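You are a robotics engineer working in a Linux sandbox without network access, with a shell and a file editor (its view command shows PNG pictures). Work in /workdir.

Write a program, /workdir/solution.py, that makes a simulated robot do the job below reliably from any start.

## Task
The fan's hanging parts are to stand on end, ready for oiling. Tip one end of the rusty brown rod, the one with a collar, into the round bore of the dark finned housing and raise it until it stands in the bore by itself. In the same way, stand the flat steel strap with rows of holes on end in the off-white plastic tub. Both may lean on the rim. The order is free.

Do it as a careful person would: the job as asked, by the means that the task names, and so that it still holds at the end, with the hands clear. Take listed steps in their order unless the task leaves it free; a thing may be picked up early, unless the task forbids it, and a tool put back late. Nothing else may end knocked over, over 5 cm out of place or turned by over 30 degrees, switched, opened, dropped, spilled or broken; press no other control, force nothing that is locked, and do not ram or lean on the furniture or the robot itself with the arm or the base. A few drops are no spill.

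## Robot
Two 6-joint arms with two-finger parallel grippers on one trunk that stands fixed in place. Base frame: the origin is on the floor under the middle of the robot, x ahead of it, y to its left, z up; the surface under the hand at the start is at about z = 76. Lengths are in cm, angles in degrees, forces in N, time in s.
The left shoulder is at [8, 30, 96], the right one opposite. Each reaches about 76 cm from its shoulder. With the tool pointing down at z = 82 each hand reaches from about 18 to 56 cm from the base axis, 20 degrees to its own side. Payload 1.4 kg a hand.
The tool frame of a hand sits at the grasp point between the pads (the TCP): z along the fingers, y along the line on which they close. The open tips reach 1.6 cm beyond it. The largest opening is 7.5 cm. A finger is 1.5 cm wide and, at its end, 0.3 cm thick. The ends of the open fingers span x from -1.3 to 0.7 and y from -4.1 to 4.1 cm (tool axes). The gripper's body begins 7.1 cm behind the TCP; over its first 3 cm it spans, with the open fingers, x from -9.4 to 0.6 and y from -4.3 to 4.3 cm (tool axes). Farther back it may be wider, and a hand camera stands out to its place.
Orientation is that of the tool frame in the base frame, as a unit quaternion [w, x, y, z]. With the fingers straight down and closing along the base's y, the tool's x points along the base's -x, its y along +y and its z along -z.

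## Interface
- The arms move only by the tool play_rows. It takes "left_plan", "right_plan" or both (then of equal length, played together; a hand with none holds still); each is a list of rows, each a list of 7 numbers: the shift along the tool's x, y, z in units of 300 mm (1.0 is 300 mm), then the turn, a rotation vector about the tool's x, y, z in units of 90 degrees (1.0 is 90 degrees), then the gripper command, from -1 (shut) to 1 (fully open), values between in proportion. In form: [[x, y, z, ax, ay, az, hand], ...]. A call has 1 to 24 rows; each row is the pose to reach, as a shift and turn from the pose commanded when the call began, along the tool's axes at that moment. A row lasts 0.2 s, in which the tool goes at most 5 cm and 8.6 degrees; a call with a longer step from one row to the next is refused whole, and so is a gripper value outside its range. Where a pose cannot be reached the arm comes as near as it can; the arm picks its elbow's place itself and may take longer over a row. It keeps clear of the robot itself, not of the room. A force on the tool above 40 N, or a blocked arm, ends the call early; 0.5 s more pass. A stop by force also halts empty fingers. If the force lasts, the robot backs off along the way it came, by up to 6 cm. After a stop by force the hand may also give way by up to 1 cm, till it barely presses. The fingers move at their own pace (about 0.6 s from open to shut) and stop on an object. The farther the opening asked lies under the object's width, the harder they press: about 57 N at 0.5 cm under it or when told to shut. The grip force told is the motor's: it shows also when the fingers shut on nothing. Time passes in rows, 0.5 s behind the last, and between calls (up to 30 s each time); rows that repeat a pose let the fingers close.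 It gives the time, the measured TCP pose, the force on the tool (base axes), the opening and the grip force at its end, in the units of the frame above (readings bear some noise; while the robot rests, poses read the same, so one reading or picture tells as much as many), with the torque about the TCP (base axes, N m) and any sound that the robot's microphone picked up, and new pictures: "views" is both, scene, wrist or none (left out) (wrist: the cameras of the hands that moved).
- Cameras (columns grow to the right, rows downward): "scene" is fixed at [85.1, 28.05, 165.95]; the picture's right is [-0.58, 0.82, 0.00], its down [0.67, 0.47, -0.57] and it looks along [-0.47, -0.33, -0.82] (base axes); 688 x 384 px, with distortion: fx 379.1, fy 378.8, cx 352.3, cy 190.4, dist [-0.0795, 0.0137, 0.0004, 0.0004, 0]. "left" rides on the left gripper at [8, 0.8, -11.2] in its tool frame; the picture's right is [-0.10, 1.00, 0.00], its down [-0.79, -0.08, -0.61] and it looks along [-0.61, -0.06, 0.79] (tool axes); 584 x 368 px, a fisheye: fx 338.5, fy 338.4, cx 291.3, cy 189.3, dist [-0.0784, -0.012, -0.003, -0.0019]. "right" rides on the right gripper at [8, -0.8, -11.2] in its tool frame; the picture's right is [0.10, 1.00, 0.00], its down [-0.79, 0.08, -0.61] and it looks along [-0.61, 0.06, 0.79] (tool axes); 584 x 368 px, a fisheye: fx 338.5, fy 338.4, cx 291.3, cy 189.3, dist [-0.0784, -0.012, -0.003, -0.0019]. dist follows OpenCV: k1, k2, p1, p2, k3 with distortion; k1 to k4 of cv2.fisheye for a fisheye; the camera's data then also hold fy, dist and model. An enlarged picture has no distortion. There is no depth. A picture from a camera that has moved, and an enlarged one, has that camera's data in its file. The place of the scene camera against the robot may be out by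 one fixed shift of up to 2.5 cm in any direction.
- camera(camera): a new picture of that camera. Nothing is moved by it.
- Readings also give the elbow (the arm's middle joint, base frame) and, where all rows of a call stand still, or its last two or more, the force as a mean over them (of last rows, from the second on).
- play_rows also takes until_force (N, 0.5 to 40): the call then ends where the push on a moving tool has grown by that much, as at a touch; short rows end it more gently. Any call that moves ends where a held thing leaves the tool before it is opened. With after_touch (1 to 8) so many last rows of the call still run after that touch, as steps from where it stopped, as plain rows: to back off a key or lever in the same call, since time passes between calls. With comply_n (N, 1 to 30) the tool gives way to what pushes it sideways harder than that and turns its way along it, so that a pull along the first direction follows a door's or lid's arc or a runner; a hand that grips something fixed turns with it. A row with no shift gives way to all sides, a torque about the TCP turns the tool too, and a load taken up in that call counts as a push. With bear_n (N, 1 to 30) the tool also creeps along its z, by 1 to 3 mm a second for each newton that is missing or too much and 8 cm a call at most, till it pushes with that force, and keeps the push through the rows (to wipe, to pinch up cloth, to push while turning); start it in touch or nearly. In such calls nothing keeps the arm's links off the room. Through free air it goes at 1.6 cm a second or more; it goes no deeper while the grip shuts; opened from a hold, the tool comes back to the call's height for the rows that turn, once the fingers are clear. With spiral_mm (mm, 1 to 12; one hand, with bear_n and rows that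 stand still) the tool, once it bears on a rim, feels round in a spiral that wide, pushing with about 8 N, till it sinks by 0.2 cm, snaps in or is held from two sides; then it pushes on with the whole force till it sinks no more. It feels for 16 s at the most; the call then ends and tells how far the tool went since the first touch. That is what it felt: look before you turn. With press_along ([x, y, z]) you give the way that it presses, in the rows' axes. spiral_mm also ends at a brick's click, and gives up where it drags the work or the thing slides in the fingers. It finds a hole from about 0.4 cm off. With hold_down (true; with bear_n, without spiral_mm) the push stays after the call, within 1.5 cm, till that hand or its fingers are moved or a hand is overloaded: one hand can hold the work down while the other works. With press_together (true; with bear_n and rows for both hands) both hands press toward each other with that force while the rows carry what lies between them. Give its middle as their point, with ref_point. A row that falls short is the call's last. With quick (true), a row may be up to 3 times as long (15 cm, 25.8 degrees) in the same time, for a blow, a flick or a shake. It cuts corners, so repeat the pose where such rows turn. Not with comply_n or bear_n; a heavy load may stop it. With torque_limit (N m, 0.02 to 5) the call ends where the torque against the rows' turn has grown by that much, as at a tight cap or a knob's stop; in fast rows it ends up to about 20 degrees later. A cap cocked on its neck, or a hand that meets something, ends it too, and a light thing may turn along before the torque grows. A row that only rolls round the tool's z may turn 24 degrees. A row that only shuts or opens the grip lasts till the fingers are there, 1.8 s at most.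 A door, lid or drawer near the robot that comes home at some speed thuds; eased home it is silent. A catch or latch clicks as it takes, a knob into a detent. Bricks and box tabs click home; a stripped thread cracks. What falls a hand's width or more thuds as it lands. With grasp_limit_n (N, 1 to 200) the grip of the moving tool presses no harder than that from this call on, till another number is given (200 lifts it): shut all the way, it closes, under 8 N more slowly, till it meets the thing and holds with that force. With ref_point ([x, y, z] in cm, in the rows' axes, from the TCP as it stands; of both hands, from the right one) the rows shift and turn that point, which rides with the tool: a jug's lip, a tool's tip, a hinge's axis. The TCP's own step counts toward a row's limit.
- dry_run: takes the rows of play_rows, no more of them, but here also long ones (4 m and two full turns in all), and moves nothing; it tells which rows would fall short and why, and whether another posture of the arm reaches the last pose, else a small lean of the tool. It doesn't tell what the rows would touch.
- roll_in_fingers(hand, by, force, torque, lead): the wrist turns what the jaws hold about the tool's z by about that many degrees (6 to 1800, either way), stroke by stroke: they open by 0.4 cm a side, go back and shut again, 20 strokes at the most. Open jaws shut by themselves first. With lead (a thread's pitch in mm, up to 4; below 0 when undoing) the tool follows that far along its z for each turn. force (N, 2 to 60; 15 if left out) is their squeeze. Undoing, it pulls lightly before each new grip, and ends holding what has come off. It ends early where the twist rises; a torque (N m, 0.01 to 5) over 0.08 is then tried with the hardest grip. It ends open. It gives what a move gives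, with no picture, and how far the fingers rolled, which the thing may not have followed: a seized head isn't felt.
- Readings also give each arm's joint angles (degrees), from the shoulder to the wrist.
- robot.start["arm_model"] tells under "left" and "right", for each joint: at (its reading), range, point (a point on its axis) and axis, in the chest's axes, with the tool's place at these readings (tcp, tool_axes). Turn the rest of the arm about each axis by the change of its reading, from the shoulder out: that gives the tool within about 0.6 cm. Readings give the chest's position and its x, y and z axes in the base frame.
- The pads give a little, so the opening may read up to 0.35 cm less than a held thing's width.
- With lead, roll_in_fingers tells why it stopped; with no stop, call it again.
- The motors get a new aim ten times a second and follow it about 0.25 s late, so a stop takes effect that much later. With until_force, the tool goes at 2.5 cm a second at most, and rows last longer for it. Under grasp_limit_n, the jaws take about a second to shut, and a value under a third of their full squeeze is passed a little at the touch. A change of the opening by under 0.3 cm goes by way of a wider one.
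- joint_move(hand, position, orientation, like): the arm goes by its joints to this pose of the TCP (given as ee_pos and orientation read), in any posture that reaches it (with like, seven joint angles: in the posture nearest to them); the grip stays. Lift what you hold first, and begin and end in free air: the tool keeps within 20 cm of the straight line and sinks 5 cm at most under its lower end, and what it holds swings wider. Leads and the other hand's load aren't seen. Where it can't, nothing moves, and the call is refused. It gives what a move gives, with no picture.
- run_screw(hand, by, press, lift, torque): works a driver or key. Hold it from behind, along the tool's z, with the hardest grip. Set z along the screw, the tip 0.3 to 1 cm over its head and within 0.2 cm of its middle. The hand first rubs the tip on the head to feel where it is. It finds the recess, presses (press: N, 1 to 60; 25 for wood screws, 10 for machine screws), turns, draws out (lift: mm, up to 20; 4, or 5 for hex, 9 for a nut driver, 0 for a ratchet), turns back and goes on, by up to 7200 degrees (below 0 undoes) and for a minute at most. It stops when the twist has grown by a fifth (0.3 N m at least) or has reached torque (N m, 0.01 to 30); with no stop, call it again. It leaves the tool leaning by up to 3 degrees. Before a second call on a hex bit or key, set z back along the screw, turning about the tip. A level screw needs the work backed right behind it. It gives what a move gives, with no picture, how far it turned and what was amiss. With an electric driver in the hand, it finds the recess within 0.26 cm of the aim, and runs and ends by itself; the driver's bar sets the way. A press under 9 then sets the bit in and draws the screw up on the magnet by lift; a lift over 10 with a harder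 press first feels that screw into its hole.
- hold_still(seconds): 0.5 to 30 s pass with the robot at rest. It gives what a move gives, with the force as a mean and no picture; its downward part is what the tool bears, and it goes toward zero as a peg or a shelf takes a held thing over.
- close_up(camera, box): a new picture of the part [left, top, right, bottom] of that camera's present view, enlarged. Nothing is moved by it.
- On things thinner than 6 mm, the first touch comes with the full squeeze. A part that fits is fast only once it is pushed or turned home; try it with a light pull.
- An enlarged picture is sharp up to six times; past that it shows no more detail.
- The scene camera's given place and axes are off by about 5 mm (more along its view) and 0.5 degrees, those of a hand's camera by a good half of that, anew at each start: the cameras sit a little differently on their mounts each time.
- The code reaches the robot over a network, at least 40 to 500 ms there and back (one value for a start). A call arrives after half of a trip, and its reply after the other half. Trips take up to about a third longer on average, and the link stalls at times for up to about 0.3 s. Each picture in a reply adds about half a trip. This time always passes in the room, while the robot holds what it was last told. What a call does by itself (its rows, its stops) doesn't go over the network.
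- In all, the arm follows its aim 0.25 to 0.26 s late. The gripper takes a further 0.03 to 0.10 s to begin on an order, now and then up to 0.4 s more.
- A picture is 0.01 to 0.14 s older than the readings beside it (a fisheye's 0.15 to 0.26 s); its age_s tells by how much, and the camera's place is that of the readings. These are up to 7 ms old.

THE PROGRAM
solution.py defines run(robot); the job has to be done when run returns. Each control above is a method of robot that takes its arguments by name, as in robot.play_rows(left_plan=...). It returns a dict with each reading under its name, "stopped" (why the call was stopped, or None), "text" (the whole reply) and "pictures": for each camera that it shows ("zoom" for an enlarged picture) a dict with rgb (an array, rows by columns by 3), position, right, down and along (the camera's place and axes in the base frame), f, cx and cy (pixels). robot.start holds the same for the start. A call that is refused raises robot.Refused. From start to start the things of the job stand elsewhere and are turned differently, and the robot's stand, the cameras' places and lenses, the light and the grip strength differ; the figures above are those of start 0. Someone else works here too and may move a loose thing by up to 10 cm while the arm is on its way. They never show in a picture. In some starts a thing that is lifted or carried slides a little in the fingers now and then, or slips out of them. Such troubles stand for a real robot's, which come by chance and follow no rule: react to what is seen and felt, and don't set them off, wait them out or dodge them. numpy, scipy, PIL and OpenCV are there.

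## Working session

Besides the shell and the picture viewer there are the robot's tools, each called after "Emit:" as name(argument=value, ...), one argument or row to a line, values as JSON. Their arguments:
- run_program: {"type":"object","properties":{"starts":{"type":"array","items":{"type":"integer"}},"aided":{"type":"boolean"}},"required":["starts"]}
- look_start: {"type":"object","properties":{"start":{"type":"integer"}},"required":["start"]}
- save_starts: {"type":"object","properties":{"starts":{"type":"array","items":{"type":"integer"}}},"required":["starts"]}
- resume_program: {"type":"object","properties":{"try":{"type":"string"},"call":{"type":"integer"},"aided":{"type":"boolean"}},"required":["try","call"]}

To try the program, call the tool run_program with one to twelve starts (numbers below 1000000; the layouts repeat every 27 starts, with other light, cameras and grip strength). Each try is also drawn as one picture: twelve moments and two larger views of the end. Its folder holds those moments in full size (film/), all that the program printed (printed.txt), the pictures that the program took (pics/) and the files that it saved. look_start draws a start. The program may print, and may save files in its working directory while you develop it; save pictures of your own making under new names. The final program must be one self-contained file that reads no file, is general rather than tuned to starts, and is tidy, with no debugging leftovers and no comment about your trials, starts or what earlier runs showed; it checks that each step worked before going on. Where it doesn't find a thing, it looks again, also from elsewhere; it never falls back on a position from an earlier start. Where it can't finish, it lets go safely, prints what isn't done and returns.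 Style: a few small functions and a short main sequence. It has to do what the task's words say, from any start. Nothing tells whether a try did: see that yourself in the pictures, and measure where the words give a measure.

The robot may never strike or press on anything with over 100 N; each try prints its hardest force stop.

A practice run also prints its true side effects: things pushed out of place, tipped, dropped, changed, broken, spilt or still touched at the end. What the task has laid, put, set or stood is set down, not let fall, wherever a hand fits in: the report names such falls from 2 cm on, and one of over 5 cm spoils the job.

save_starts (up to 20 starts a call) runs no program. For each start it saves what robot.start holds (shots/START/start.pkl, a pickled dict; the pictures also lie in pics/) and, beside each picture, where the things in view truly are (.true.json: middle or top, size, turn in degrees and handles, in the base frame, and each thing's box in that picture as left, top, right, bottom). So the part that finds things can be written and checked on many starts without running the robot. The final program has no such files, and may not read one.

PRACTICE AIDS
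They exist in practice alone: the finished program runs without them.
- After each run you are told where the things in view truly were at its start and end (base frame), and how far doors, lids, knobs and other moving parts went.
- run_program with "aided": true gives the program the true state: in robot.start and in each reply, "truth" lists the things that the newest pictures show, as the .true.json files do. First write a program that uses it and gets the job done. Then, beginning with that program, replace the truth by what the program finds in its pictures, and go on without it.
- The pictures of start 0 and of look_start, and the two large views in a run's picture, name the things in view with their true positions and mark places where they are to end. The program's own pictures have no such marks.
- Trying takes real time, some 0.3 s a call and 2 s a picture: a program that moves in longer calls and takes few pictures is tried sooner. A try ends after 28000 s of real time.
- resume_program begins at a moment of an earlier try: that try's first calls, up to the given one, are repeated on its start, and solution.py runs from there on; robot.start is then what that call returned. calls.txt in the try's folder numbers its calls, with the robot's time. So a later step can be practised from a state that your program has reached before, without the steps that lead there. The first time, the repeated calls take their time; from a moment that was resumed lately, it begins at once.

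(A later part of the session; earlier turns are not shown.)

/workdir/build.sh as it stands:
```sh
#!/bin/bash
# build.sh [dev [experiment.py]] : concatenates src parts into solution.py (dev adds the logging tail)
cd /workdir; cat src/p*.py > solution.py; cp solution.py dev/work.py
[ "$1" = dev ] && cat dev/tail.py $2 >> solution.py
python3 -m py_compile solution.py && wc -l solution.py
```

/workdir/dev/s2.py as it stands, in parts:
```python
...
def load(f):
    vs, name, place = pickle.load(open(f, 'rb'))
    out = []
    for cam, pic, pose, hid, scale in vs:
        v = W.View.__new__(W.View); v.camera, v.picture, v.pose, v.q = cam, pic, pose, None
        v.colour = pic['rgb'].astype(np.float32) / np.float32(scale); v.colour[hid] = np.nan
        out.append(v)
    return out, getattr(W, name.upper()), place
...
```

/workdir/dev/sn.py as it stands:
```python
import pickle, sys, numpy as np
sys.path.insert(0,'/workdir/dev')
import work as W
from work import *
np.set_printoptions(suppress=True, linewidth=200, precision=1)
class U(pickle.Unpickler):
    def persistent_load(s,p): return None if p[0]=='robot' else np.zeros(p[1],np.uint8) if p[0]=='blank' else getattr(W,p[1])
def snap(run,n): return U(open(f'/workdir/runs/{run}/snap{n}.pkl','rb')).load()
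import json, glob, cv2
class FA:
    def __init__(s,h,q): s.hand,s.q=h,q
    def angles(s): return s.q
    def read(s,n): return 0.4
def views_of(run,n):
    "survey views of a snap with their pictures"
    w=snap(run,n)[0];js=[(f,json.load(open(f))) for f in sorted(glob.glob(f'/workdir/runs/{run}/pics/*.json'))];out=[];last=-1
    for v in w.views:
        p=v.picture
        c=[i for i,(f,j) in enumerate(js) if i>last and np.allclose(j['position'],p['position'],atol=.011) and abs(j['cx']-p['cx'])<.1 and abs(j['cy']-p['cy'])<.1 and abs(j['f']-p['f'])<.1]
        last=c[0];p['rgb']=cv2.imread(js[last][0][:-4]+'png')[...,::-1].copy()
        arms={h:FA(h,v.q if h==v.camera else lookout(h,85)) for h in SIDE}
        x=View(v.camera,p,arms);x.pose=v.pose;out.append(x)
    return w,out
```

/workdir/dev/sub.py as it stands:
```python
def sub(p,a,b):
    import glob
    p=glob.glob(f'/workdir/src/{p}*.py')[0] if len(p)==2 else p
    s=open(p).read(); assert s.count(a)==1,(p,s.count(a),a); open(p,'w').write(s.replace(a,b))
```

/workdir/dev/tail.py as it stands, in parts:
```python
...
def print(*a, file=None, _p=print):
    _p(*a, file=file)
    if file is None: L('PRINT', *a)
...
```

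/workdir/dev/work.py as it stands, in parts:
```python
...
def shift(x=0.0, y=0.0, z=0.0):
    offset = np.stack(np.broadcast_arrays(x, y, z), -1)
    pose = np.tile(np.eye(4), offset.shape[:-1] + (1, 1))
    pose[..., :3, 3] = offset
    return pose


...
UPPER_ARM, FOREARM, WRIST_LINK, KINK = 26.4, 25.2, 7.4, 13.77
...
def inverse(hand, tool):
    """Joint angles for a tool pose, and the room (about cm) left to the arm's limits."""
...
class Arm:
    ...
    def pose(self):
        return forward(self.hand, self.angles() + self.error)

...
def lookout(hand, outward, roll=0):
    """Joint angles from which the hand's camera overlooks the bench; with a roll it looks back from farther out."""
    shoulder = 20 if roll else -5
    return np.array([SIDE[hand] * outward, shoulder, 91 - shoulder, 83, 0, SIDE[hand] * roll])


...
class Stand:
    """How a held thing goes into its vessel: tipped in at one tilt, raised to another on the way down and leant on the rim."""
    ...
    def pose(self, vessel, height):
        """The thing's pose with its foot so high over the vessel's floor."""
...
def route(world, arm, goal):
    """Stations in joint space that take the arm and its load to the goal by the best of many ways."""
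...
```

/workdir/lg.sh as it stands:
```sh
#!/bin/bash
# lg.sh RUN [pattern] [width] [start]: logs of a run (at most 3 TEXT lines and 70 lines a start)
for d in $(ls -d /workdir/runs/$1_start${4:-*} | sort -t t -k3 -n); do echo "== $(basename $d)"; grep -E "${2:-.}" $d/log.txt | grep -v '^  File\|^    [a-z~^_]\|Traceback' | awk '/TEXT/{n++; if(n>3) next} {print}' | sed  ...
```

View /tmp/d.png

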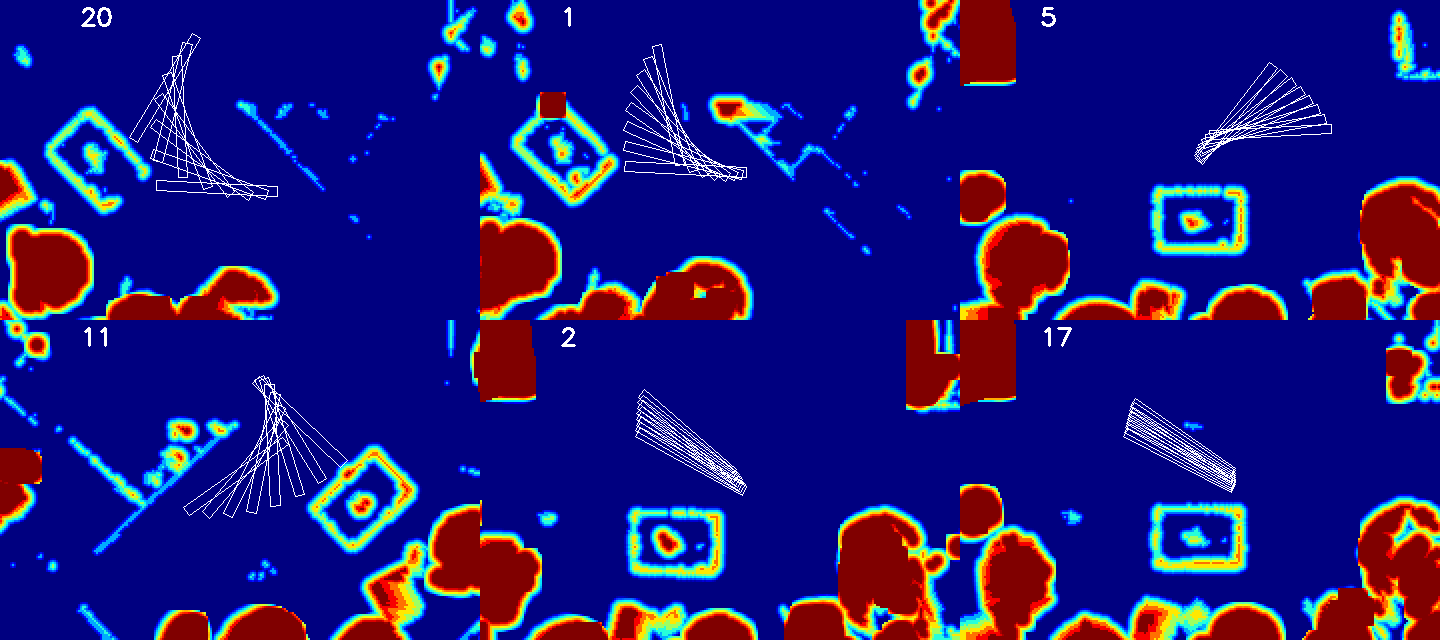

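Emit:
run_program(
  starts=[21,23,25,26,35],
  aided=true,
)

```text
start 21: the program ran to its end; ended at 899 s after 359 calls; force stops 0; side effects: none; picture: runs/041_start21/film.png
truly, at the start (base frame, cm): short rusty down-rod middle [21.5, 41.2, 77.5], turned 97.0 degrees; bore of the finned housing top [77.0, 16.5, 75.9], turned 90.0 degrees; slotted strap middle [44.6, 22.4, 76.2], turned 82.0 degrees; plastic tub middle [47.3, -14.5, 80.3], turned -96.0 degrees; oil can middle [45.5, -54.0, 85.3], turned 110.0 degrees; rewound fan stator middle [60.0, -40.0, 83.7], turned 160.0 degrees; rewound fan bottom cover middle [60.0, -40.0, 77.8], turned 160.0 degrees; grey fan top cover middle [50.8, 57.2, 83.3], turned 130.0 degrees; parts tray middle [50.0, 5.0, 77.2], turned 90.0 degrees; grey fan stator middle [50.8, 57.2, 85.3], turned 130.0 degrees; grey fan bottom cover middle [50.8, 57.2, 79.4], turned 130.0 degrees; thin screwdriver middle [67.1, 32.6, 76.6], turned -143.0 degrees; combination pliers handle middle [62.0, 50.7, 76.7], turned to 0.0 degrees (shut 0.0, open 32.0); combination pliers middle [60.1, 51.4, 76.7], turned -144.0 degrees; hexagonal pot middle [69.3, 41.5, 78.0], turned 96.0 degrees; notebook middle [54.0, 60.9, 76.8], turned 50.0 degrees
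truly, at the end (base frame, cm): short rusty down-rod middle [73.0, 17.6, 91.2], turned 177.0 degrees; bore of the finned housing top [77.0, 16.5, 75.9], turned 90.0 degrees; slotted strap middle [48.4, -14.9, 81.6], turned 69.0 degrees; plastic tub middle [47.2, -14.4, 80.3], turned -98.0 degrees; oil can middle [45.5, -54.0, 85.3], turned 110.0 degrees
truly, parts that move: combination pliers handle turns from 0 (shut) to 32 (open) degrees: 0 at the start, 0 to 0 on the way, 0 at the end; tare key slides from 0 (shut) to 2 (open) mm: -0 at the start, -0 to -0 on the way, -0 at the end
stopped in row 6 (left hand): the held thing left the tool; the commanded pose is now the measured one
the rod is not brought over the housing
the left hand does not hold the rod
stopped in row 1 (left hand): the held thing left the tool; the commanded pose is now the measured one
Done: the strap in the tub.
Done: the rod in the housing.

start 23: the program ran to its end; ended at 396 s after 208 calls; force stops 0; side effects: none; picture: runs/041_start23/film.png
truly, at the start (base frame, cm): short rusty down-rod middle [22.0, 11.8, 77.5], turned -92.0 degrees; slotted strap middle [16.8, 50.9, 76.2], turned 153.0 degrees; plastic tub middle [55.6, 8.6, 80.3], turned 11.0 degrees; parts tray middle [42.4, 28.3, 77.2], turned 135.0 degrees; slot insulating paper middle [57.4, 41.6, 76.0]; leather wallet middle [66.5, 36.4, 77.4], turned 121.0 degrees; finned motor housing middle [54.9, 57.0, 82.7], turned 135.0 degrees; thin screwdriver middle [35.0, 59.9, 76.6], turned -98.0 degrees; hexagonal pot middle [30.3, 67.7, 78.0], turned 141.0 degrees; oil can middle [81.0, -16.6, 85.3], turned 155.0 degrees; burnt fan stator middle [83.4, 31.1, 83.7], turned 155.0 degrees
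truly, at the end (base frame, cm): short rusty down-rod middle [55.4, 51.9, 91.2], turned -49.0 degrees; slotted strap middle [60.1, 7.7, 83.3], turned 77.0 degrees; plastic tub middle [56.1, 8.5, 80.3], turned 11.0 degrees; grey fan top cover middle [6.1, 65.8, 83.3], turned 175.0 degrees; grey fan stator middle [6.1, 65.8, 85.3], turned 175.0 degrees; grey fan bottom cover middle [6.1, 65.8, 79.4], turned 175.0 degrees; notebook middle [5.7, 70.6, 76.8], turned 95.0 degrees; combination pliers middle [16.8, 68.2, 76.7], turned -99.0 degrees; combination pliers handle middle [18.5, 69.1, 76.7], turned to 0.0 degrees (shut 0.0, open 32.0); hexagonal pot middle [30.3, 67.7, 78.0], turned 141.0 degrees; short screwdriver middle [22.8, 72.5, 77.0], turned -83.0 degrees; pin punch middle [14.8, 78.5, 76.4], turned -92.0 degrees; steel scale pan middle [1.0, 85.3, 81.6], turned 135.0 degrees; thin screwdriver middle [35.0, 59.9, 76.6], turned -98.0 degrees; wire scale middle [-5.7, 82.6, 77.7], turned 115.0 degrees; old capacitor middle [9.7, 86.2, 77.0], turned 107.0 degrees
truly, parts that move: combination pliers handle turns from 0 (shut) to 32 (open) degrees: 0 at the start, 0 to 0 on the way, 0 at the end; tare key slides from 0 (shut) to 2 (open) mm: -0 at the start, -0 to -0 on the way, -0 at the end
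Done: the strap in the tub.
Done: the rod in the housing.

start 25: the program ran to its end; ended at 518 s after 263 calls; force stops 0; side effects: none; picture: runs/041_start25/film.png
truly, at the start (base frame, cm): short rusty down-rod middle [31.4, -9.6, 77.5], turned -83.0 degrees; bore of the finned housing top [77.0, 11.5, 75.9], turned 90.0 degrees; slotted strap middle [49.4, 27.8, 76.2], turned 36.0 degrees; plastic tub middle [44.8, -22.4, 80.3], turned 153.0 degrees; grey fan top cover middle [50.8, 52.2, 83.3], turned 130.0 degrees; grey fan stator middle [50.8, 52.2, 85.3], turned 130.0 degrees; rewound fan stator middle [60.0, -45.0, 83.7], turned 160.0 degrees; grey fan bottom cover middle [50.8, 52.2, 79.4], turned 130.0 degrees; rewound fan bottom cover middle [60.0, -45.0, 77.8], turned 160.0 degrees; oil can middle [45.5, -59.0, 85.3], turned 110.0 degrees; combination pliers handle middle [62.0, 45.7, 76.7], turned to 0.0 degrees (shut 0.0, open 32.0); combination pliers middle [60.1, 46.4, 76.7], turned -144.0 degrees; notebook middle [54.0, 55.9, 76.8], turned 50.0 degrees; thin screwdriver middle [67.1, 27.6, 76.6], turned -143.0 degrees; hexagonal pot middle [69.3, 36.5, 78.0], turned 96.0 degrees; parts tray middle [50.0, 0.0, 77.2], turned 90.0 degrees
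truly, at the end (base frame, cm): short rusty down-rod middle [72.9, 11.3, 90.1], turned 165.0 degrees; slotted strap middle [47.2, -25.9, 83.3], turned 29.0 degrees; plastic tub middle [45.0, -22.6, 80.3], turned 152.0 degrees; oil can middle [45.5, -59.0, 85.3], turned 110.0 degrees
truly, parts that move: combination pliers handle turns from 0 (shut) to 32 (open) degrees: 0 at the start, 0 to 0 on the way, 0 at the end; tare key slides from 0 (shut) to 2 (open) mm: -0 at the start, -0 to -0 on the way, -0 at the end; winder crank turns from 0 (shut) to 360 (open) degrees: 0 at the start, 0 to 0 on the way, 0 at the end
the right hand does not hold the rod
stopped in row 1 (right hand): the held thing left the tool; the commanded pose is now the measured one
Done: the strap in the tub.
Done: the rod in the housing.

start 26: the program ran to its end; ended at 395 s after 193 calls; force stops 0; side effects: none; picture: runs/041_start26/film.png
truly, at the start (base frame, cm): short rusty down-rod middle [25.4, -13.3, 77.5], turned 53.0 degrees; slotted strap middle [41.6, -16.3, 76.2], turned 131.0 degrees; plastic tub middle [15.3, -62.4, 80.3], turned 57.0 degrees; parts tray middle [28.3, -42.4, 77.2], turned 45.0 degrees; thin screwdriver middle [59.9, -35.0, 76.6], turned 172.0 degrees; finned motor housing middle [57.0, -54.9, 82.7], turned 45.0 degrees; slot insulating paper middle [41.6, -57.4, 76.0]; hexagonal pot middle [67.7, -30.3, 78.0], turned 51.0 degrees; combination pliers handle middle [69.1, -18.5, 76.7], turned to 0.0 degrees (shut 0.0, open 32.0); combination pliers middle [68.2, -16.8, 76.7], turned 171.0 degrees; grey fan top cover middle [65.8, -6.1, 83.3], turned 85.0 degrees; grey fan stator middle [65.8, -6.1, 85.3], turned 85.0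 degrees; grey fan bottom cover middle [65.8, -6.1, 79.4], turned 85.0 degrees; leather wallet middle [36.4, -66.5, 77.4], turned 31.0 degrees; short screwdriver middle [72.5, -22.8, 77.0], turned -173.0 degrees; notebook middle [70.6, -5.7, 76.8], turned 5.0 degrees
truly, at the end (base frame, cm): short rusty down-rod middle [58.5, -50.5, 91.2], turned 69.0 degrees; bore of the finned housing top [55.5, -53.4, 75.9], turned 45.0 degrees; slotted strap middle [19.5, -64.6, 83.3], turned 58.0 degrees; plastic tub middle [16.0, -62.6, 80.3], turned 53.0 degrees; parts tray middle [28.3, -42.4, 77.2], turned 45.0 degrees; rewound fan stator middle [3.5, -81.3, 83.7], turned 115.0 degrees; rewound fan bottom cover middle [3.5, -81.3, 77.8], turned 115.0 degrees; leather wallet middle [36.4, -66.5, 77.4], turned 31.0 degrees; oil can middle [-16.6, -81.0, 85.3], turned 65.0 degrees; slot insulating paper middle [41.6, -57.4, 76.0]
truly, parts that move: combination pliers handle turns from 0 (shut) to 32 (open) degrees: 0 at the start, 0 to 0 on the way, 0 at the end; tare key slides from 0 (shut) to 2 (open) mm: -0 at the start, -0 to -0 on the way, -0 at the end
Done: the strap in the tub.
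Done: the rod in the housing.

start 35: the program ran to its end; ended at 456 s after 240 calls; force stops 0; side effects: none; picture: runs/041_start35/film.png
truly, at the start (base frame, cm): short rusty down-rod middle [55.2, -20.5, 77.4], turned -101.0 degrees; bore of the finned housing top [78.1, 30.8, 75.9], turned 135.0 degrees; slotted strap middle [44.8, 15.5, 76.2], turned 162.0 degrees; plastic tub middle [80.3, -10.0, 80.3], turned 130.0 degrees; grey fan top cover middle [30.8, 41.0, 83.3], turned 175.0 degrees; grey fan stator middle [30.8, 41.0, 85.3], turned 175.0 degrees; grey fan bottom cover middle [30.8, 41.0, 79.4], turned 175.0 degrees; combination pliers middle [41.5, 43.4, 76.7], turned -99.0 degrees; combination pliers handle middle [43.3, 44.3, 76.7], turned to 0.0 degrees (shut 0.0, open 32.0); notebook middle [30.5, 45.9, 76.8], turned 95.0 degrees; hexagonal pot middle [55.0, 43.0, 78.0], turned 141.0 degrees; short screwdriver middle [47.6, 47.8, 77.0], turned -83.0 degrees; thin screwdriver middle [59.7, 35.1, 76.6], turned -98.0 degrees; pin punch middle [39.6, 53.7, 76.4], turned -92.0 degrees; old capacitor middle [34.5, 61.4, 77.0], turned 107.0 degrees; steel scale pan middle [25.7, 60.5, 81.6], turned 135.0 degrees
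truly, at the end (base frame, cm): short rusty down-rod middle [73.9, 31.1, 90.9], turned 169.0 degrees; slotted strap middle [76.8, -12.5, 83.2], turned -52.0 degrees; plastic tub middle [79.8, -10.1, 80.3], turned 132.0 degrees; wire scale middle [19.0, 57.9, 77.7], turned 115.0 degrees; steel scale pan middle [25.7, 60.5, 81.6], turned 135.0 degrees; fan canopy middle [14.3, 68.4, 78.5], turned 135.0 degrees; grey fan top cover middle [30.8, 41.0, 83.3], turned 175.0 degrees; grey fan stator middle [30.8, 41.0, 85.3], turned 175.0 degrees; bunch of burnt copper wire middle [29.2, 72.1, 87.9], turned -135.0 degrees; bunch of burnt copper wire middle [26.5, 74.7, 87.9], turned 135.0 degrees; grey fan bottom cover middle [30.8, 41.0, 79.4], turned 175.0 degrees; notebook middle [30.5, 45.9, 76.8], turned 95.0 degrees; winder crank middle [29.2, 75.0, 86.7], turned to 0.0 degrees (shut 0.0, open 360.0); bunch of burnt copper wire middle [31.9, 74.7, 87.9], turned -45.0 degrees; old capacitor middle [34.5, 61.4, 77.0], turned 107.0 degrees; coil winding stand middle [29.2, 74.7, 80.0], turned 135.0 degrees
truly, parts that move: combination pliers handle turns from 0 (shut) to 32 (open) degrees: 0 at the start, 0 to 0 on the way, 0 at the end; tare key slides from 0 (shut) to 2 (open) mm: -0 at the start, -0 to -0 on the way, -0 at the end; turn counter turns from 0 (shut) to 360 (open) degrees: 0 at the start, 0 to 0 on the way, 0 at the end; winder crank turns from 0 (shut) to 360 (open) degrees: 0 at the start, 0 to 0 on the way, 0 at the end
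Done: the strap in the tub.
Done: the rod in the housing.
```

```bash
cd /workdir; ./lg.sh 041 'PLAN|PRINT|STOPPED|released|HOVER|Error|TEXT|fallen|pooled' 150
```

```text
== 041_start21
37 PLAN strap take 4.6 l turn180 off4.7 side-0 pitch0 STAND (2s)
47 PLAN strap take 0.4 l turn180 off4.7 side-0 pitch-10 STAND (2s)
65 STOPPED play_rows stopped in row 6 (left hand): the held thing left the tool; the comman [(0.0, 37.9), (0.41, 0.1)] []
66 PRINT stopped in row 6 (left hand): the held thing left the tool
70 released l w 5.04 g 0 F [-9.8 1. -2. ] lag [-0.1 0. 0.4] TRUE [51.7 26.2 76.2] yaw 84.0 tilt 0 z [76.0, 76.4]
104 PLAN rod take 0.6 l turn0 off7 side-0 pitch12 STAND (4s)
128 PRINT the rod is not brought over the housing
151 released l w 5.40 g 0 F [1.7 -0.5 -1.9] lag [0.1 -0.4 -0.4] TRUE [23.5 40.7 77.3] yaw 97.0 tilt 30 z [74.9, 79.7]
185 PLAN strap take 0.1 l turn180 off4.7 side-0 pitch-10 STAND (2s)
215 HOVER face153 lean180 tilt24/22 cost 2.9 l w 4.32 g 52 F [-3.6 4.3 0.1] lag [-0.2 0.1 -1. ] q4 2.6/1.6
236 released l w 6.82 g 0 F [3.7 -3.9 -2.2] lag [0.1 0.1 -0.7] TRUE [48.4 -14.9 81.6] yaw 69.0 tilt 46 z [76.4, 86.8]
237 PLAN rod take 0.9 l turn0 off5 side-0 pitch24 STAND (4s)
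260 PRINT the left hand does not hold the rod
261 STOPPED play_rows stopped in row 1 (left hand): the held thing left the tool; the comman [(0.01, 37.4), (0.41, 0.0)] []
262 PRINT stopped in row 1 (left hand): the held thing left the tool
266 released l w 5.03 g 0 F [0.3 -1. -2.6] lag [0.1 -0.1 -0.4] TRUE [23.7 41.5 77.3] yaw 96.0 tilt 30 z [74.9, 79.7]
300 PLAN rod take 1.3 l turn0 off3 side-0 pitch24 STAND (4s)
328 HOVER face170 lean0 tilt22/9 cost 0.3 l w 2.17 g 52 F [-4.7 0.7 -5.6] lag [-0. 0. -6.4] q4 6.6/6.5
354 released l w 4.80 g 0 F [5.6 -1.2 -1.1] lag [0.1 0. -0.5] TRUE [73. 17.6 91.2] yaw 177.0 tilt 98 z [75.9, 106.5]
359 PRINT Done: the strap in the tub.
359 PRINT Done: the rod in the housing.
== 041_start23
35 pooled standing strap 0.03
35 fallen strap 0.30 [17.8 50.3 76.4] hd 65 tilt 2
35 PLAN strap take 22.0 l turn180 off-4 side-0 pitch0 SLIDE -> [29.6 42.3 76.4] hd 70 tilt -0 (3s)
64 released l w 7.02 g 0 F [0.1 0.4 -2.8] lag [-0.2 -0.1 -0.4] TRUE [28.9 43. 76.2] yaw 159.0 tilt 0 z [76.0, 76.4]
64 PLAN strap take 0.0 l turn180 off4.7 side-0 pitch0 STAND (2s)
87 HOVER face166 lean180 tilt10/10 cost 0.5 l w 4.32 g 60 F [-3.9 2.4 -1.2] lag [-0.9 0.3 -2. ] q4 2.1/1.7
108 released l w 6.80 g 0 F [3.5 -1.2 0. ] lag [-0. 0. -0.5] TRUE [60.1 7.7 83.3] yaw 77.0 tilt 81 z [76.4, 90.3]
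109 PLAN rod take 0.7 l turn0 off-1.5 side18 pitch-10 RELAY -> [26.2 13.7 77.4] hd 102 tilt -0 (7s)
151 released l w 5.40 g 0 F [1.1 -0.5 -2.3] lag [-0.3 0.1 -0.4] TRUE [25.6 14.1 77.3] yaw -77.0 tilt 30 z [74.9, 79.7]
151 PLAN rod take 0.0 l turn0 off3 side-0 pitch12 STAND (4s)
179 HOVER face-163 lean90 tilt9/9 cost 0.1 l w 2.20 g 60 F [0.3 -0.5 -1.3] lag [-0.5 -0.5 -4.6] q4 6.8/5.8
203 released l w 4.81 g 0 F [4.1 1.2 -0.7] lag [0.3 0.1 0.2] TRUE [55.4 51.9 91.2] yaw -49.0 tilt 90 z [76.0, 106.4]
208 PRINT Done: the strap in the tub.
208 PRINT Done: the rod in the housing.
== 041_start25
39 PLAN strap take 1.2 l turn180 off4.7 side-0 pitch0 STAND (2s)
67 HOVER face116 lean180 tilt10/10 cost 1.0 l w 4.33 g 54 F [-0.3 1.3 0.2] lag [-0.2 0.5 -1.2] q4 3.0/1.7
89 released l w 6.82 g 0 F [3.4 -4.3 -1.6] lag [-0.1 -0.1 -0.7] TRUE [47.2 -25.9 83.3] yaw 29.0 tilt 80 z [76.4, 90.2]
96 PLAN rod take 0.0 r turn180 off1 side-0 pitch0 RELAY -> [29.9 -3.6 77.4] hd 68 tilt -0 (8s)
115 PRINT the right hand does not hold the rod
116 STOPPED play_rows stopped in row 1 (right hand): the held thing left the tool; the comma [(6.82, 0.1), (0.01, 42.1)] []
117 PRINT stopped in row 1 (right hand): the held thing left the tool
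121 released r w 4.97 g 0 F [1.9 1.9 -1.1] lag [-0.1 -0.1 -0.5] TRUE [30.3 -9.8 77.3] yaw -83.0 tilt 30 z [74.9, 79.7]
122 TEXT right hand row 24 (row 24: joint 4 at its end (1 is at the shoulder); short by 1.2 cm and 3.0 degrees)
124 TEXT right hand row 16 (row 16: joint 4, 6 at its end (1 is at the shoulder); short by 0.2 cm and 8.0 degrees)
126 TEXT right hand row 1 (row 1: joint 4, 6 at its end (1 is at the shoulder); short by 0.2 cm and 7.0 degrees)
177 PLAN rod take 2.2 l turn0 off3 side-0 pitch-10 STAND (7s)
224 HOVER face144 lean90 tilt22/9 cost 4.0 l w 2.20 g 54 F [-15.1 4. -8.3] lag [0.6 -0.1 -6.2] q4 6.3/6.1
254 released l w 4.79 g 0 F [5.3 -0.6 -3.5] lag [0.1 -0.1 -0.9] TRUE [72.9 11.3 90.1] yaw 165.0 tilt 112 z [75.7, 104.5]
263 PRINT Done: the strap in the tub.
263 PRINT Done: the rod in the housing.
== 041_start26
36 PLAN strap take 0.0 r turn180 off4.7 side-0 pitch0 STAND (1s)
46 PLAN strap take 0.4 r turn180 off4.7 side-0 pitch0 STAND (1s)
70 HOVER face146 lean180 tilt10/10 cost 1.4 r w 4.34 g 52 F [0.7 -2.7 -1.5] lag [-0.2 0.2 -1. ] q4 1.5/1.1
91 released r w 6.83 g 0 F [2.2 -0.8 -3.4] lag [0.1 0.3 -0.7] TRUE [19.5 -64.6 83.3] yaw 58.0 tilt 80 z [76.4, 90.2]
92 PLAN rod take 4.9 r turn0 off3 side-0 pitch0 SLIDE -> [50.4 -13.1 77.4] hd -71 tilt -0 (8s)
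137 released r w 5.34 g 0 F [-6.1 -3.5 -2.2] lag [-0.3 -0.2 -0.9] TRUE [50.9 -13.4 77.3] yaw 110.0 tilt 30 z [74.9, 79.7]
137 PLAN rod take 0.0 r turn0 off3 side-0 pitch0 STAND (5s)
164 HOVER face135 lean270 tilt9/9 cost 0.5 r w 2.22 g 52 F [1.1 0.1 -3.5] lag [0.2 0.2 -4. ] q4 6.4/5.3
188 released r w 4.79 g 0 F [4.3 -0.6 -4.7] lag [-0. -0.2 -0.4] TRUE [58.5 -50.5 91.2] yaw 69.0 tilt 90 z [76.0, 106.4]
193 PRINT Done: the strap in the tub.
193 PRINT Done: the rod in the housing.
== 041_start35
39 PLAN strap take 0.0 l turn180 off0 side-0 pitch0 RELAY -> [39.7 8.6 76.4] hd -14 tilt -0 (5s)
77 released l w 6.97 g 0 F [0.7 -0.3 -2.6] lag [-0.1 0.1 -0.8] TRUE [41. 8.1 76.2] yaw 75.0 tilt 0 z [76.0, 76.4]
77 PLAN strap take 0.1 r turn0 off4.7 side-0 pitch22 STAND (1s)
105 HOVER face-144 lean0 tilt24/10 cost 0.9 r w 4.35 g 60 F [-11.9 -0.5 -0.5] lag [-0.3 0.1 -1.9] q4 2.6/1.9
129 released r w 6.82 g 0 F [6.3 1.3 -2.7] lag [0.1 0.1 -0.7] TRUE [76.8 -12.5 83.2] yaw -52.0 tilt 104 z [76.4, 90.0]
130 PLAN rod take 0.3 r turn180 off1 side-0 pitch-10 RELAY -> [37.1 6.6 77.4] hd 84 tilt -0 (7s)
176 released r w 5.46 g 0 F [1.1 0.5 -1.4] lag [-0.3 -0. -0.9] TRUE [37.7 6.7 77.3] yaw -96.0 tilt 30 z [74.9, 79.7]
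176 PLAN rod take 0.0 l turn0 off1 side-0 pitch12 STAND (4s)
211 HOVER face-178 lean0 tilt9/9 cost 1.2 l w 2.23 g 60 F [0. -0.5 -2.8] lag [0.3 -0.2 -5.6] q4 7.3/6.3
235 released l w 4.77 g 0 F [4.6 1.2 -2.9] lag [0.1 -0.1 -0.7] TRUE [73.9 31.1 90.9] yaw 169.0 tilt 104 z [75.8, 106.1]
240 PRINT Done: the strap in the tub.
240 PRINT Done: the rod in the housing.
```

```bash
cd /workdir; awk '$1>=104 && $1<=152' runs/041_start21/log.txt | cut -c1-220; echo; awk '$1>=110 && $1<=230' runs/041_start25/log.txt | grep -v "find\|TEXT" | cut -c1-200; echo;  awk '$1>=35 && $1<=64' runs/041_start23/log.txt | tail -9| cut -c1-200; awk '{print $1,$4}' runs/041_start25/calls.txt | sed -n '121,225p' | awk '{printf "%s%s ", $1, substr($2,1,1)}'
```

```text
104   280s     find tub 0.80
104   280s     find strap 0.75
104   280s     find housing 0.74
104   280s     find rod 0.85
104   280s SURVEY (54s) rss 424 errors {'left': array([-0.5,  0. ,  0. ,  0. ,  1.3, -1.1]), 'right': array([ 0.6,  0.2, -0.3, -0.6, -0.4, -0.2])}
104   280s     tub [ 47.7 -14.3  84.7] hd 0 tilt -0 TRUE [ 47.3 -14.5  80.3] yaw -96.0 tilt 0 z [76.0, 84.7]
104   280s     strap [51.8 26.5 76.4] hd -6 tilt -0 TRUE [51.7 26.2 76.2] yaw 84.0 tilt 0 z [76.0, 76.4]
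104   280s     housing [77.1 17.  89.5] hd 0 tilt -0 TRUE [77.  16.5 75.9] yaw 90.0 tilt None z None
104   280s     rod [21.3 41.5 77.4] hd -83 tilt -0 TRUE [21.5 41.2 77.5] yaw 97.0 tilt 1 z [75.5, 79.5]
104   280s PLAN rod take 0.6 l turn0 off7 side-0 pitch12 STAND (4s)
108   320s   look rod 0.83 moved 0.1 [21.4 41.6 77.4] hd -83 tilt -0 matches 215 TRUE [21.5 41.2 77.5] yaw 97.0 tilt 1 z [75.5, 79.5]
111   333s   look rod 0.79 moved 0.1 [21.3 41.7 77.4] hd -83 tilt -0 matches 224 TRUE [21.5 41.2 77.5] yaw 97.0 tilt 1 z [75.5, 79.5]
120   355s   trace 3.0/0.2/3 2.6/0.3/2 2.0/0.2/3 1.7/0.4/4 1.7/0.9/9 1.7/1.3/12 1.6/1.8/17
120   355s   sink -> -0.2 l w 5.43 g 0 F [ 0.4  6.2 15.3] lag [0.2 1.2 1.8] 
122   358s   grip l w 2.36 g 52 F [-2.2  4.3 12.2] lag [-0.   0.9  1.4]
124   361s   swung rod 12.3
126   364s   swung rod 18.8
128   367s   swung rod 3.3
128   367s   lifted l w 2.36 g 52 F [-1.3 -2.6 -7.9] lag [ 0.   1.1 -1.1] q4 -3.1/-2.3 | load [22.5 46.2 96.2] hd -81 tilt 42 TRUE [22.4 46.  95.6] yaw 98.0 tilt 42 z [84.1, 107.0]
128   367s PRINT the rod is not brought over the housing
128   367s   lifted l w 2.36 g 52 F [-1.3 -2.6 -7.9] lag [ 0.   1.1 -1.1] q4 -3.1/-2.3 | load [22.5 46.2 96.2] hd -81 tilt 42 TRUE [22.4 46.  95.6] yaw 98.0 tilt 42 z [84.1, 107.0]
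131   374s   before sink l w 2.36 g 52 F [ 0.   0.6 -3.6] lag [-0.1  1.5 -0.8] q4 -3.7/-3.0 | load [23.6 42.6 94. ] hd -82 tilt 35 TRUE [23.4 42.4 93.3] yaw 98.0 tilt 36 z [82.9, 103.6]
146   394s   trace 3.1/0.3/2 2.5/0.2/2 2.0/0.2/3 1.8/0.5/6 1.7/0.9/7 1.7/1.4/12 1.7/1.9/16
147   394s   sink -> -0.1 l w 2.21 g 52 F [-2.6 -1.6 16. ] lag [-0.  -0.   1.9] q4 3.8/-3.0 | load [23.5 42.5 73.3] hd -82 tilt 34 TRUE [23.7 40.7 77.4] yaw 97.0 tilt 23 z [75.0, 79.8]
151   400s   released l w 5.40 g 0 F [ 1.7 -0.5 -1.9] lag [ 0.1 -0.4 -0.4] TRUE [23.5 40.7 77.3] yaw 97.0 tilt 30 z [74.9, 79.7]

112   245s   trace 2.8/0.4/4 2.3/0.4/2 1.8/0.4/1 1.6/0.7/3 1.5/1.1/8 1.5/1.6/10 1.5/2.0/14
112   245s   sink -> -0.1 r w 5.44 g 0 F [ 0.1  1.3 13.8] lag [0.3 0.4 2. ] 
114   248s   grip r w 2.36 g 54 F [-0.4  1.4 10.9] lag [0.3 0.4 1.8]
115   250s PRINT the right hand does not hold the rod
116   251s STOPPED play_rows stopped in row 1 (right hand): the held thing left the tool; the comma [(6.82, 0.1), (0.01, 42.1)] []
117   252s PRINT stopped in row 1 (right hand): the held thing left the tool; the commanded pose is now the measured one
121   257s   released r w 4.97 g 0 F [ 1.9  1.9 -1.1] lag [-0.1 -0.1 -0.5] TRUE [30.3 -9.8 77.3] yaw -83.0 tilt 30 z [74.9, 79.7]
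174   354s SURVEY (47s) rss 430 errors {'left': array([-1.6, -0.6,  0.1, -2.9,  0.2, -1.2]), 'right': array([-1.3,  0. , -0. ,  0.9,  1. , -0.8])}
174   354s     tub [ 44.6 -23.3  84.7] hd 0 tilt -0 TRUE [ 45.  -22.6  80.3] yaw 152.0 tilt 0 z [76.0, 84.7]
177   354s     housing [77.4  9.9 89.5] hd 0 tilt -0 
177   354s     rod [ 30.5 -10.1  77.4] hd 95 tilt -0 TRUE [30.3 -9.8 77.3] yaw -83.0 tilt 30 z [74.9, 79.7]
177   354s PLAN rod take 2.2 l turn0 off3 side-0 pitch-10 STAND (7s)
182   402s   look rod 0.80 moved 0.4 [ 30.4 -10.3  77.4] hd 96 tilt -0 matches 217 TRUE [30.3 -9.8 77.3] yaw -83.0 tilt 30 z [74.9, 79.7]
186   415s   look rod 0.79 moved 0.1 [ 30.5 -10.2  77.4] hd 96 tilt -0 matches 235 TRUE [30.3 -9.8 77.3] yaw -83.0 tilt 30 z [74.9, 79.7]
193   432s   trace 4.2/0.8/3 3.5/0.9/1 2.8/0.8/3 2.0/0.5/5 1.7/0.7/10 1.7/1.2/6 1.7/1.7/9
193   432s   sink -> -0.0 l w 5.36 g 0 F [-4.  7.  4.] lag [0.3 0.1 1.7] 
195   436s   grip l w 2.25 g 54 F [0.1 0.6 4.5] lag [ 0.3 -0.   1.7]
197   438s   swung rod 0.5
197   438s   lifted l w 2.20 g 54 F [-4.1  7.3 -6.6] lag [ 0.1  0.5 -2.1] q4 -1.6/-1.2 | load [ 30.1 -10.3  82.7] hd 95 tilt -2 TRUE [29.8 -9.7 82.2] yaw -83.0 tilt 23 z [80.1, 84.4]
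208   451s   look housing 0.50 moved 0.2 [77.6  9.8 89.5] hd 0 tilt -0  
209   451s   swung rod 14.2
215   455s   look housing 0.55 moved 0.1 [77.7  9.7 89.5] hd 0 tilt -0  
216   455s   swung rod -13.7
223   461s   look housing 0.48 moved 0.1 [77.6  9.8 89.5] hd 0 tilt -0  
224   461s   swung rod 4.2
224   461s   HOVER face144 lean90 tilt22/9 cost 4.0 l w 2.20 g 54 F [-15.1   4.   -8.3] lag [ 0.6 -0.1 -6.2] q4 6.3/6.1

 35    71s     rod [22.  11.3 77.4] hd 86 tilt -0 TRUE [22.  11.8 77.5] yaw -92.0 tilt 1 z [75.4, 79.5]
 35    71s PLAN strap take 22.0 l turn180 off-4 side-0 pitch0 SLIDE -> [29.6 42.3 76.4] hd 70 tilt -0 (3s)
 38   106s   look strap 0.69 moved 0.1 [17.9 50.4 76.4] hd 63 tilt -0 matches 180 TRUE [16.8 50.9 76.2] yaw 153.0 tilt 0 z [76.0, 76.4]
 41   116s   look strap 0.57 moved 0.1 [17.9 50.4 76.4] hd 63 tilt -0 matches 202 TRUE [16.8 50.9 76.2] yaw 153.0 tilt 0 z [76.0, 76.4]
 49   132s   trace 3.4/0.2/4 2.8/0.2/3 2.3/0.2/3 1.9/0.3/1 1.7/0.6/10 1.7/1.1/14 1.7/1.5/21
 49   132s   sink -> 0.1 l w 7.00 g 0 F [-1.1 -1.4 21.3] lag [0.2 0.5 1.5] 
 51   136s   grip l w 4.35 g 60 F [-1.  -1.7 12.8] lag [0.1 0.3 0.9]
 64   150s   released l w 7.02 g 0 F [ 0.1  0.4 -2.8] lag [-0.2 -0.1 -0.4] TRUE [28.9 43.  76.2] yaw 159.0 tilt 0 z [76.0, 76.4]
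 64   150s PLAN strap take 0.0 l turn180 off4.7 side-0 pitch0 STAND (2s)
121c 122p 123j 124p 125j 126p 127j 128p 129j 130p 131j 132p 133j 134p 135j 136p 137j 138p 139j 140p 141c 142p 143p 144p 145c 146p 147c 148p 149p 150c 151p 152c 153p 154c 155p 156c 157p 158c 159p 160c 161p 162p 163c 164p 165c 166p 167c 168c 169c 170c 171c 172c 173c 174c 175c 176c 177c 178p 179p 180p 181c 182c 183p 184p 185c 186c 187p 188p 189p 190p 191p 192p 193p 194p 195p 196p 197c 198p 199p 200j 201j 202j 203j 204j 205c 206c 207c 208c 209c 210j 211j 212c 213c 214c 215c 216c 217j 218j 219j 220c 221c 222c 223c 224c 225j 
```

```bash
cd /workdir/dev; cat > t6.py <<'E'
from sn import *
w,a,g=snap('041_start25',114)
print(a.angles(), a.read('joint angles'))
a.load=None; a.opening=5
p=a.pose()@shift(z=-13); q=inverse(a.hand,p)[0]; a.angles=lambda: q-a.error
print(q); print(route(w,a,lookout(a.hand,85)))
E
python3 t6.py; cd ..; grep -h -B1 "HOVER" runs/0{33,34,35,39,41}_*/log.txt | grep "swung rod" | awk '{printf "%s ", $5}'; echo; grep -h -B1 "HOVER" runs/0{33,34,35,39,41}_*/log.txt | grep "swung strap" | awk '{printf "%s ", $5}'; echo; grep -h -B1 "lifted" runs/0{33,34,35,39,41}_*/log.txt | grep "swung rod" | awk '{printf "%s ", $5}'; echo; grep -h -B1 "lifted" runs/0{33,34,35,39,41}_*/log.txt | grep "swung strap" | awk '{printf "%s ", $5}'; echo; grep -c TEXT runs/0{33,34,35,39,41}_*/log.txt | grep -v ":0"; grep TEXT runs/041_start25/log.txt | cut -c1-170
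```

```text
[ 48.3  34.4 109.   35.7  -0.4  49.7] [48.3, 34.4, 0.0, 109.0, 35.6, 90.5, -49.7]
[46.3 21.5 96.2 62.2 -0.1 48.9]
[[ -5.1 -35.1 106.9  63.5  14.6  38.8]
 [-47.4 -58.1 104.5  72.1  19.4  18.7]
 [-85.   -5.   96.   83.    0.    0. ]]
-0.1 -3.1 1.3 -1.4 -1.3 5.2 1.3 5.3 0.9 -6.0 -4.3 3.0 2.8 3.7 5.6 -6.6 -2.1 4.2 -1.7 3.4 
-0.6 -0.6 1.4 0.3 2.7 4.7 -1.1 -3.4 -1.2 -2.3 -3.7 1.4 6.2 0.8 2.4 -0.8 -1.8 -2.7 0.4 0.6 
4.6 -2.8 -4.6 -3.3 -7.3 0.4 -0.8 -1.7 -0.1 -2.6 1.0 0.4 -1.5 1.4 -1.3 -7.3 -0.8 2.6 1.6 6.8 0.3 -0.0 4.3 1.3 3.3 -1.5 -14.4 -2.5 0.5 4.5 -0.3 1.0 
0.9 -3.0 -2.1 -1.4 -0.9 0.3 -0.7 -1.2 -0.3 -4.3 -4.1 -1.1 -2.8 0.2 -2.8 -2.6 -3.0 0.4 0.3 -1.5 -0.1 -0.8 1.2 -1.4 -1.1 -2.0 0.6 1.7 0.0 
runs/033_start11/log.txt:12
runs/035_start13/log.txt:2
runs/041_start25/log.txt:9
122   263s TEXT right hand out of reach, approached as far as the arm can: row 24 (row 24: joint 4 at its end (1 is at the shoulder); short by 1.2 cm and 3.0 degrees)
124   269s TEXT right hand out of reach, approached as far as the arm can: row 16 (row 16: joint 4, 6 at its end (1 is at the shoulder); short by 0.2 cm and 8.0 degrees)
126   271s TEXT right hand out of reach, approached as far as the arm can: row 1 (row 1: joint 4, 6 at its end (1 is at the shoulder); short by 0.2 cm and 7.0 degrees)
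128   272s TEXT right hand out of reach, approached as far as the arm can: row 1 (row 1: joint 4, 6 at its end (1 is at the shoulder); short by 0.3 cm and 7.0 degrees)
130   274s TEXT right hand out of reach, approached as far as the arm can: row 1 (row 1: joint 4, 6 at its end (1 is at the shoulder); short by 3.0 cm and 8.0 degrees)
132   276s TEXT right hand out of reach, approached as far as the arm can: row 1 (row 1: joint 4, 6 at its end (1 is at the shoulder); short by 2.2 cm and 8.0 degrees)
134   277s TEXT right hand out of reach, approached as far as the arm can: row 1 (row 1: joint 4, 6 at its end (1 is at the shoulder); short by 2.3 cm and 8.0 degrees)
136   279s TEXT right hand out of reach, approached as far as the arm can: row 1 (row 1: joint 4, 6 at its end (1 is at the shoulder); short by 3.3 cm and 8.0 degrees)
138   280s TEXT right hand out of reach, approached as far as the arm can: row 1 (row 1: joint 4, 6 at its end (1 is at the shoulder); short by 3.1 cm and 7.0 degrees)
```

```bash
cd /workdir/dev; python3 - <<'E'
from sub import sub
sub('p1',"    return q, np.minimum(UPPER_ARM + FOREARM - span, to_limits / 4)","    return q, np.min([UPPER_ARM + FOREARM - span, to_limits / 4, np.hypot(x, y) / 2 - 4], 0)")
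sub('p5',"    return costs.min(), Stand(","    return costs.min() + thing.mass * (grasp.offset / 4) ** 4, Stand(")
sub('p6',"swing if swing > 5 else 0","swing if swing > 7 else 0")
sub('p6',"turned < 8:","turned < 7:")
E
cd ..; ./build.sh dev; cd dev; python3 t6.py | tail -3; cd ..; python3 - <<'E'
import json,glob
for f in glob.glob('shots/18/pics/*.true.json'):
    j=json.load(open(f)); j=j if isinstance(j,list) else j.get('things',j)
    for t in j:
        if any(k in t['name'] for k in ('down-rod','strap','tub','bore','tray')): print(f[-22:],t)
E
ls shots/18/pics
```

```text
1400 solution.py
[[ 24.  -17.4 112.9  75.    2.8  54.2]
 [-41.5  -8.9  97.   82.    2.7  46.2]
 [-85.   -5.   96.   83.    0.    0. ]]
cs/000_scene.true.json {'name': 'short rusty down-rod', 'centre': [17.4, 14.3, 77.4], 'size': [30.4, 2.9, 3.4], 'yaw': -90.0, 'tilt': 1, 'foot_top_z': [75.4, 79.5], 'box': [291, 183, 364, 199]}
cs/000_scene.true.json {'name': 'bore of the finned housing', 'top': [53.4, 55.5, 75.9], 'size': [6.8, 6.8], 'yaw': 135.0}
cs/000_scene.true.json {'name': 'slotted strap', 'centre': [17.9, 49.0, 76.2], 'size': [4.4, 14.0, 0.4], 'yaw': -121.0, 'tilt': 0, 'foot_top_z': [76.0, 76.4], 'box': [428, 197, 465, 229]}
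cs/000_scene.true.json {'name': 'plastic tub', 'centre': [52.7, 6.0, 80.3], 'size': [10.8, 10.5, 8.7], 'yaw': 158.0, 'tilt': 0, 'foot_top_z': [76.0, 84.7], 'box': [256, 246, 297, 296]}
cs/000_scene.true.json {'name': 'parts tray', 'centre': [42.4, 28.3, 77.2], 'size': [22.0, 15.0, 2.5], 'yaw': 135.0, 'tilt': 0, 'foot_top_z': [76.0, 78.5], 'box': [321, 230, 414, 300]}
cs/000_right.true.json {'name': 'short rusty down-rod', 'centre': [17.4, 14.3, 77.4], 'size': [30.4, 2.9, 3.4], 'yaw': -90.0, 'tilt': 1, 'foot_top_z': [75.4, 79.5]}
cs/000_right.true.json {'name': 'bore of the finned housing', 'top': [53.4, 55.5, 75.9], 'size': [6.8, 6.8], 'yaw': 135.0}
cs/000_right.true.json {'name': 'slotted strap', 'centre': [17.9, 49.0, 76.2], 'size': [4.4, 14.0, 0.4], 'yaw': -121.0, 'tilt': 0, 'foot_top_z': [76.0, 76.4]}
cs/000_right.true.json {'name': 'plastic tub', 'centre': [52.7, 6.0, 80.3], 'size': [10.8, 10.5, 8.7], 'yaw': 158.0, 'tilt': 0, 'foot_top_z': [76.0, 84.7], 'box': [504, 209, 595, 324]}
cs/000_right.true.json {'name': 'parts tray', 'centre': [42.4, 28.3, 77.2], 'size': [22.0, 15.0, 2.5], 'yaw': 135.0, 'tilt': 0, 'foot_top_z': [76.0, 78.5], 'box': [583, 149, 623, 259]}
ics/000_left.true.json {'name': 'short rusty down-rod', 'centre': [17.4, 14.3, 77.4], 'size': [30.4, 2.9, 3.4], 'yaw': -90.0, 'tilt': 1, 'foot_top_z': [75.4, 79.5], 'box': [28, -99, 107, -37]}
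ics/000_left.true.json {'name': 'bore of the finned housing', 'top': [53.4, 55.5, 75.9], 'size': [6.8, 6.8], 'yaw': 135.0}
ics/000_left.true.json {'name': 'slotted strap', 'centre': [17.9, 49.0, 76.2], 'size': [4.4, 14.0, 0.4], 'yaw': -121.0, 'tilt': 0, 'foot_top_z': [76.0, 76.4], 'box': [428, -121, 507, -69]}
ics/000_left.true.json {'name': 'plastic tub', 'centre': [52.7, 6.0, 80.3], 'size': [10.8, 10.5, 8.7], 'yaw': 158.0, 'tilt': 0, 'foot_top_z': [76.0, 84.7], 'box': [34, 199, 146, 325]}
ics/000_left.true.json {'name': 'parts tray', 'centre': [42.4, 28.3, 77.2], 'size': [22.0, 15.0, 2.5], 'yaw': 135.0, 'tilt': 0, 'foot_top_z': [76.0, 78.5], 'box': [136, -38, 449, 242]}
000_left.json
000_left.png
000_left.true.json
000_right.json
000_right.png
000_right.true.json
000_scene.json
000_scene.png
000_scene.true.json
```

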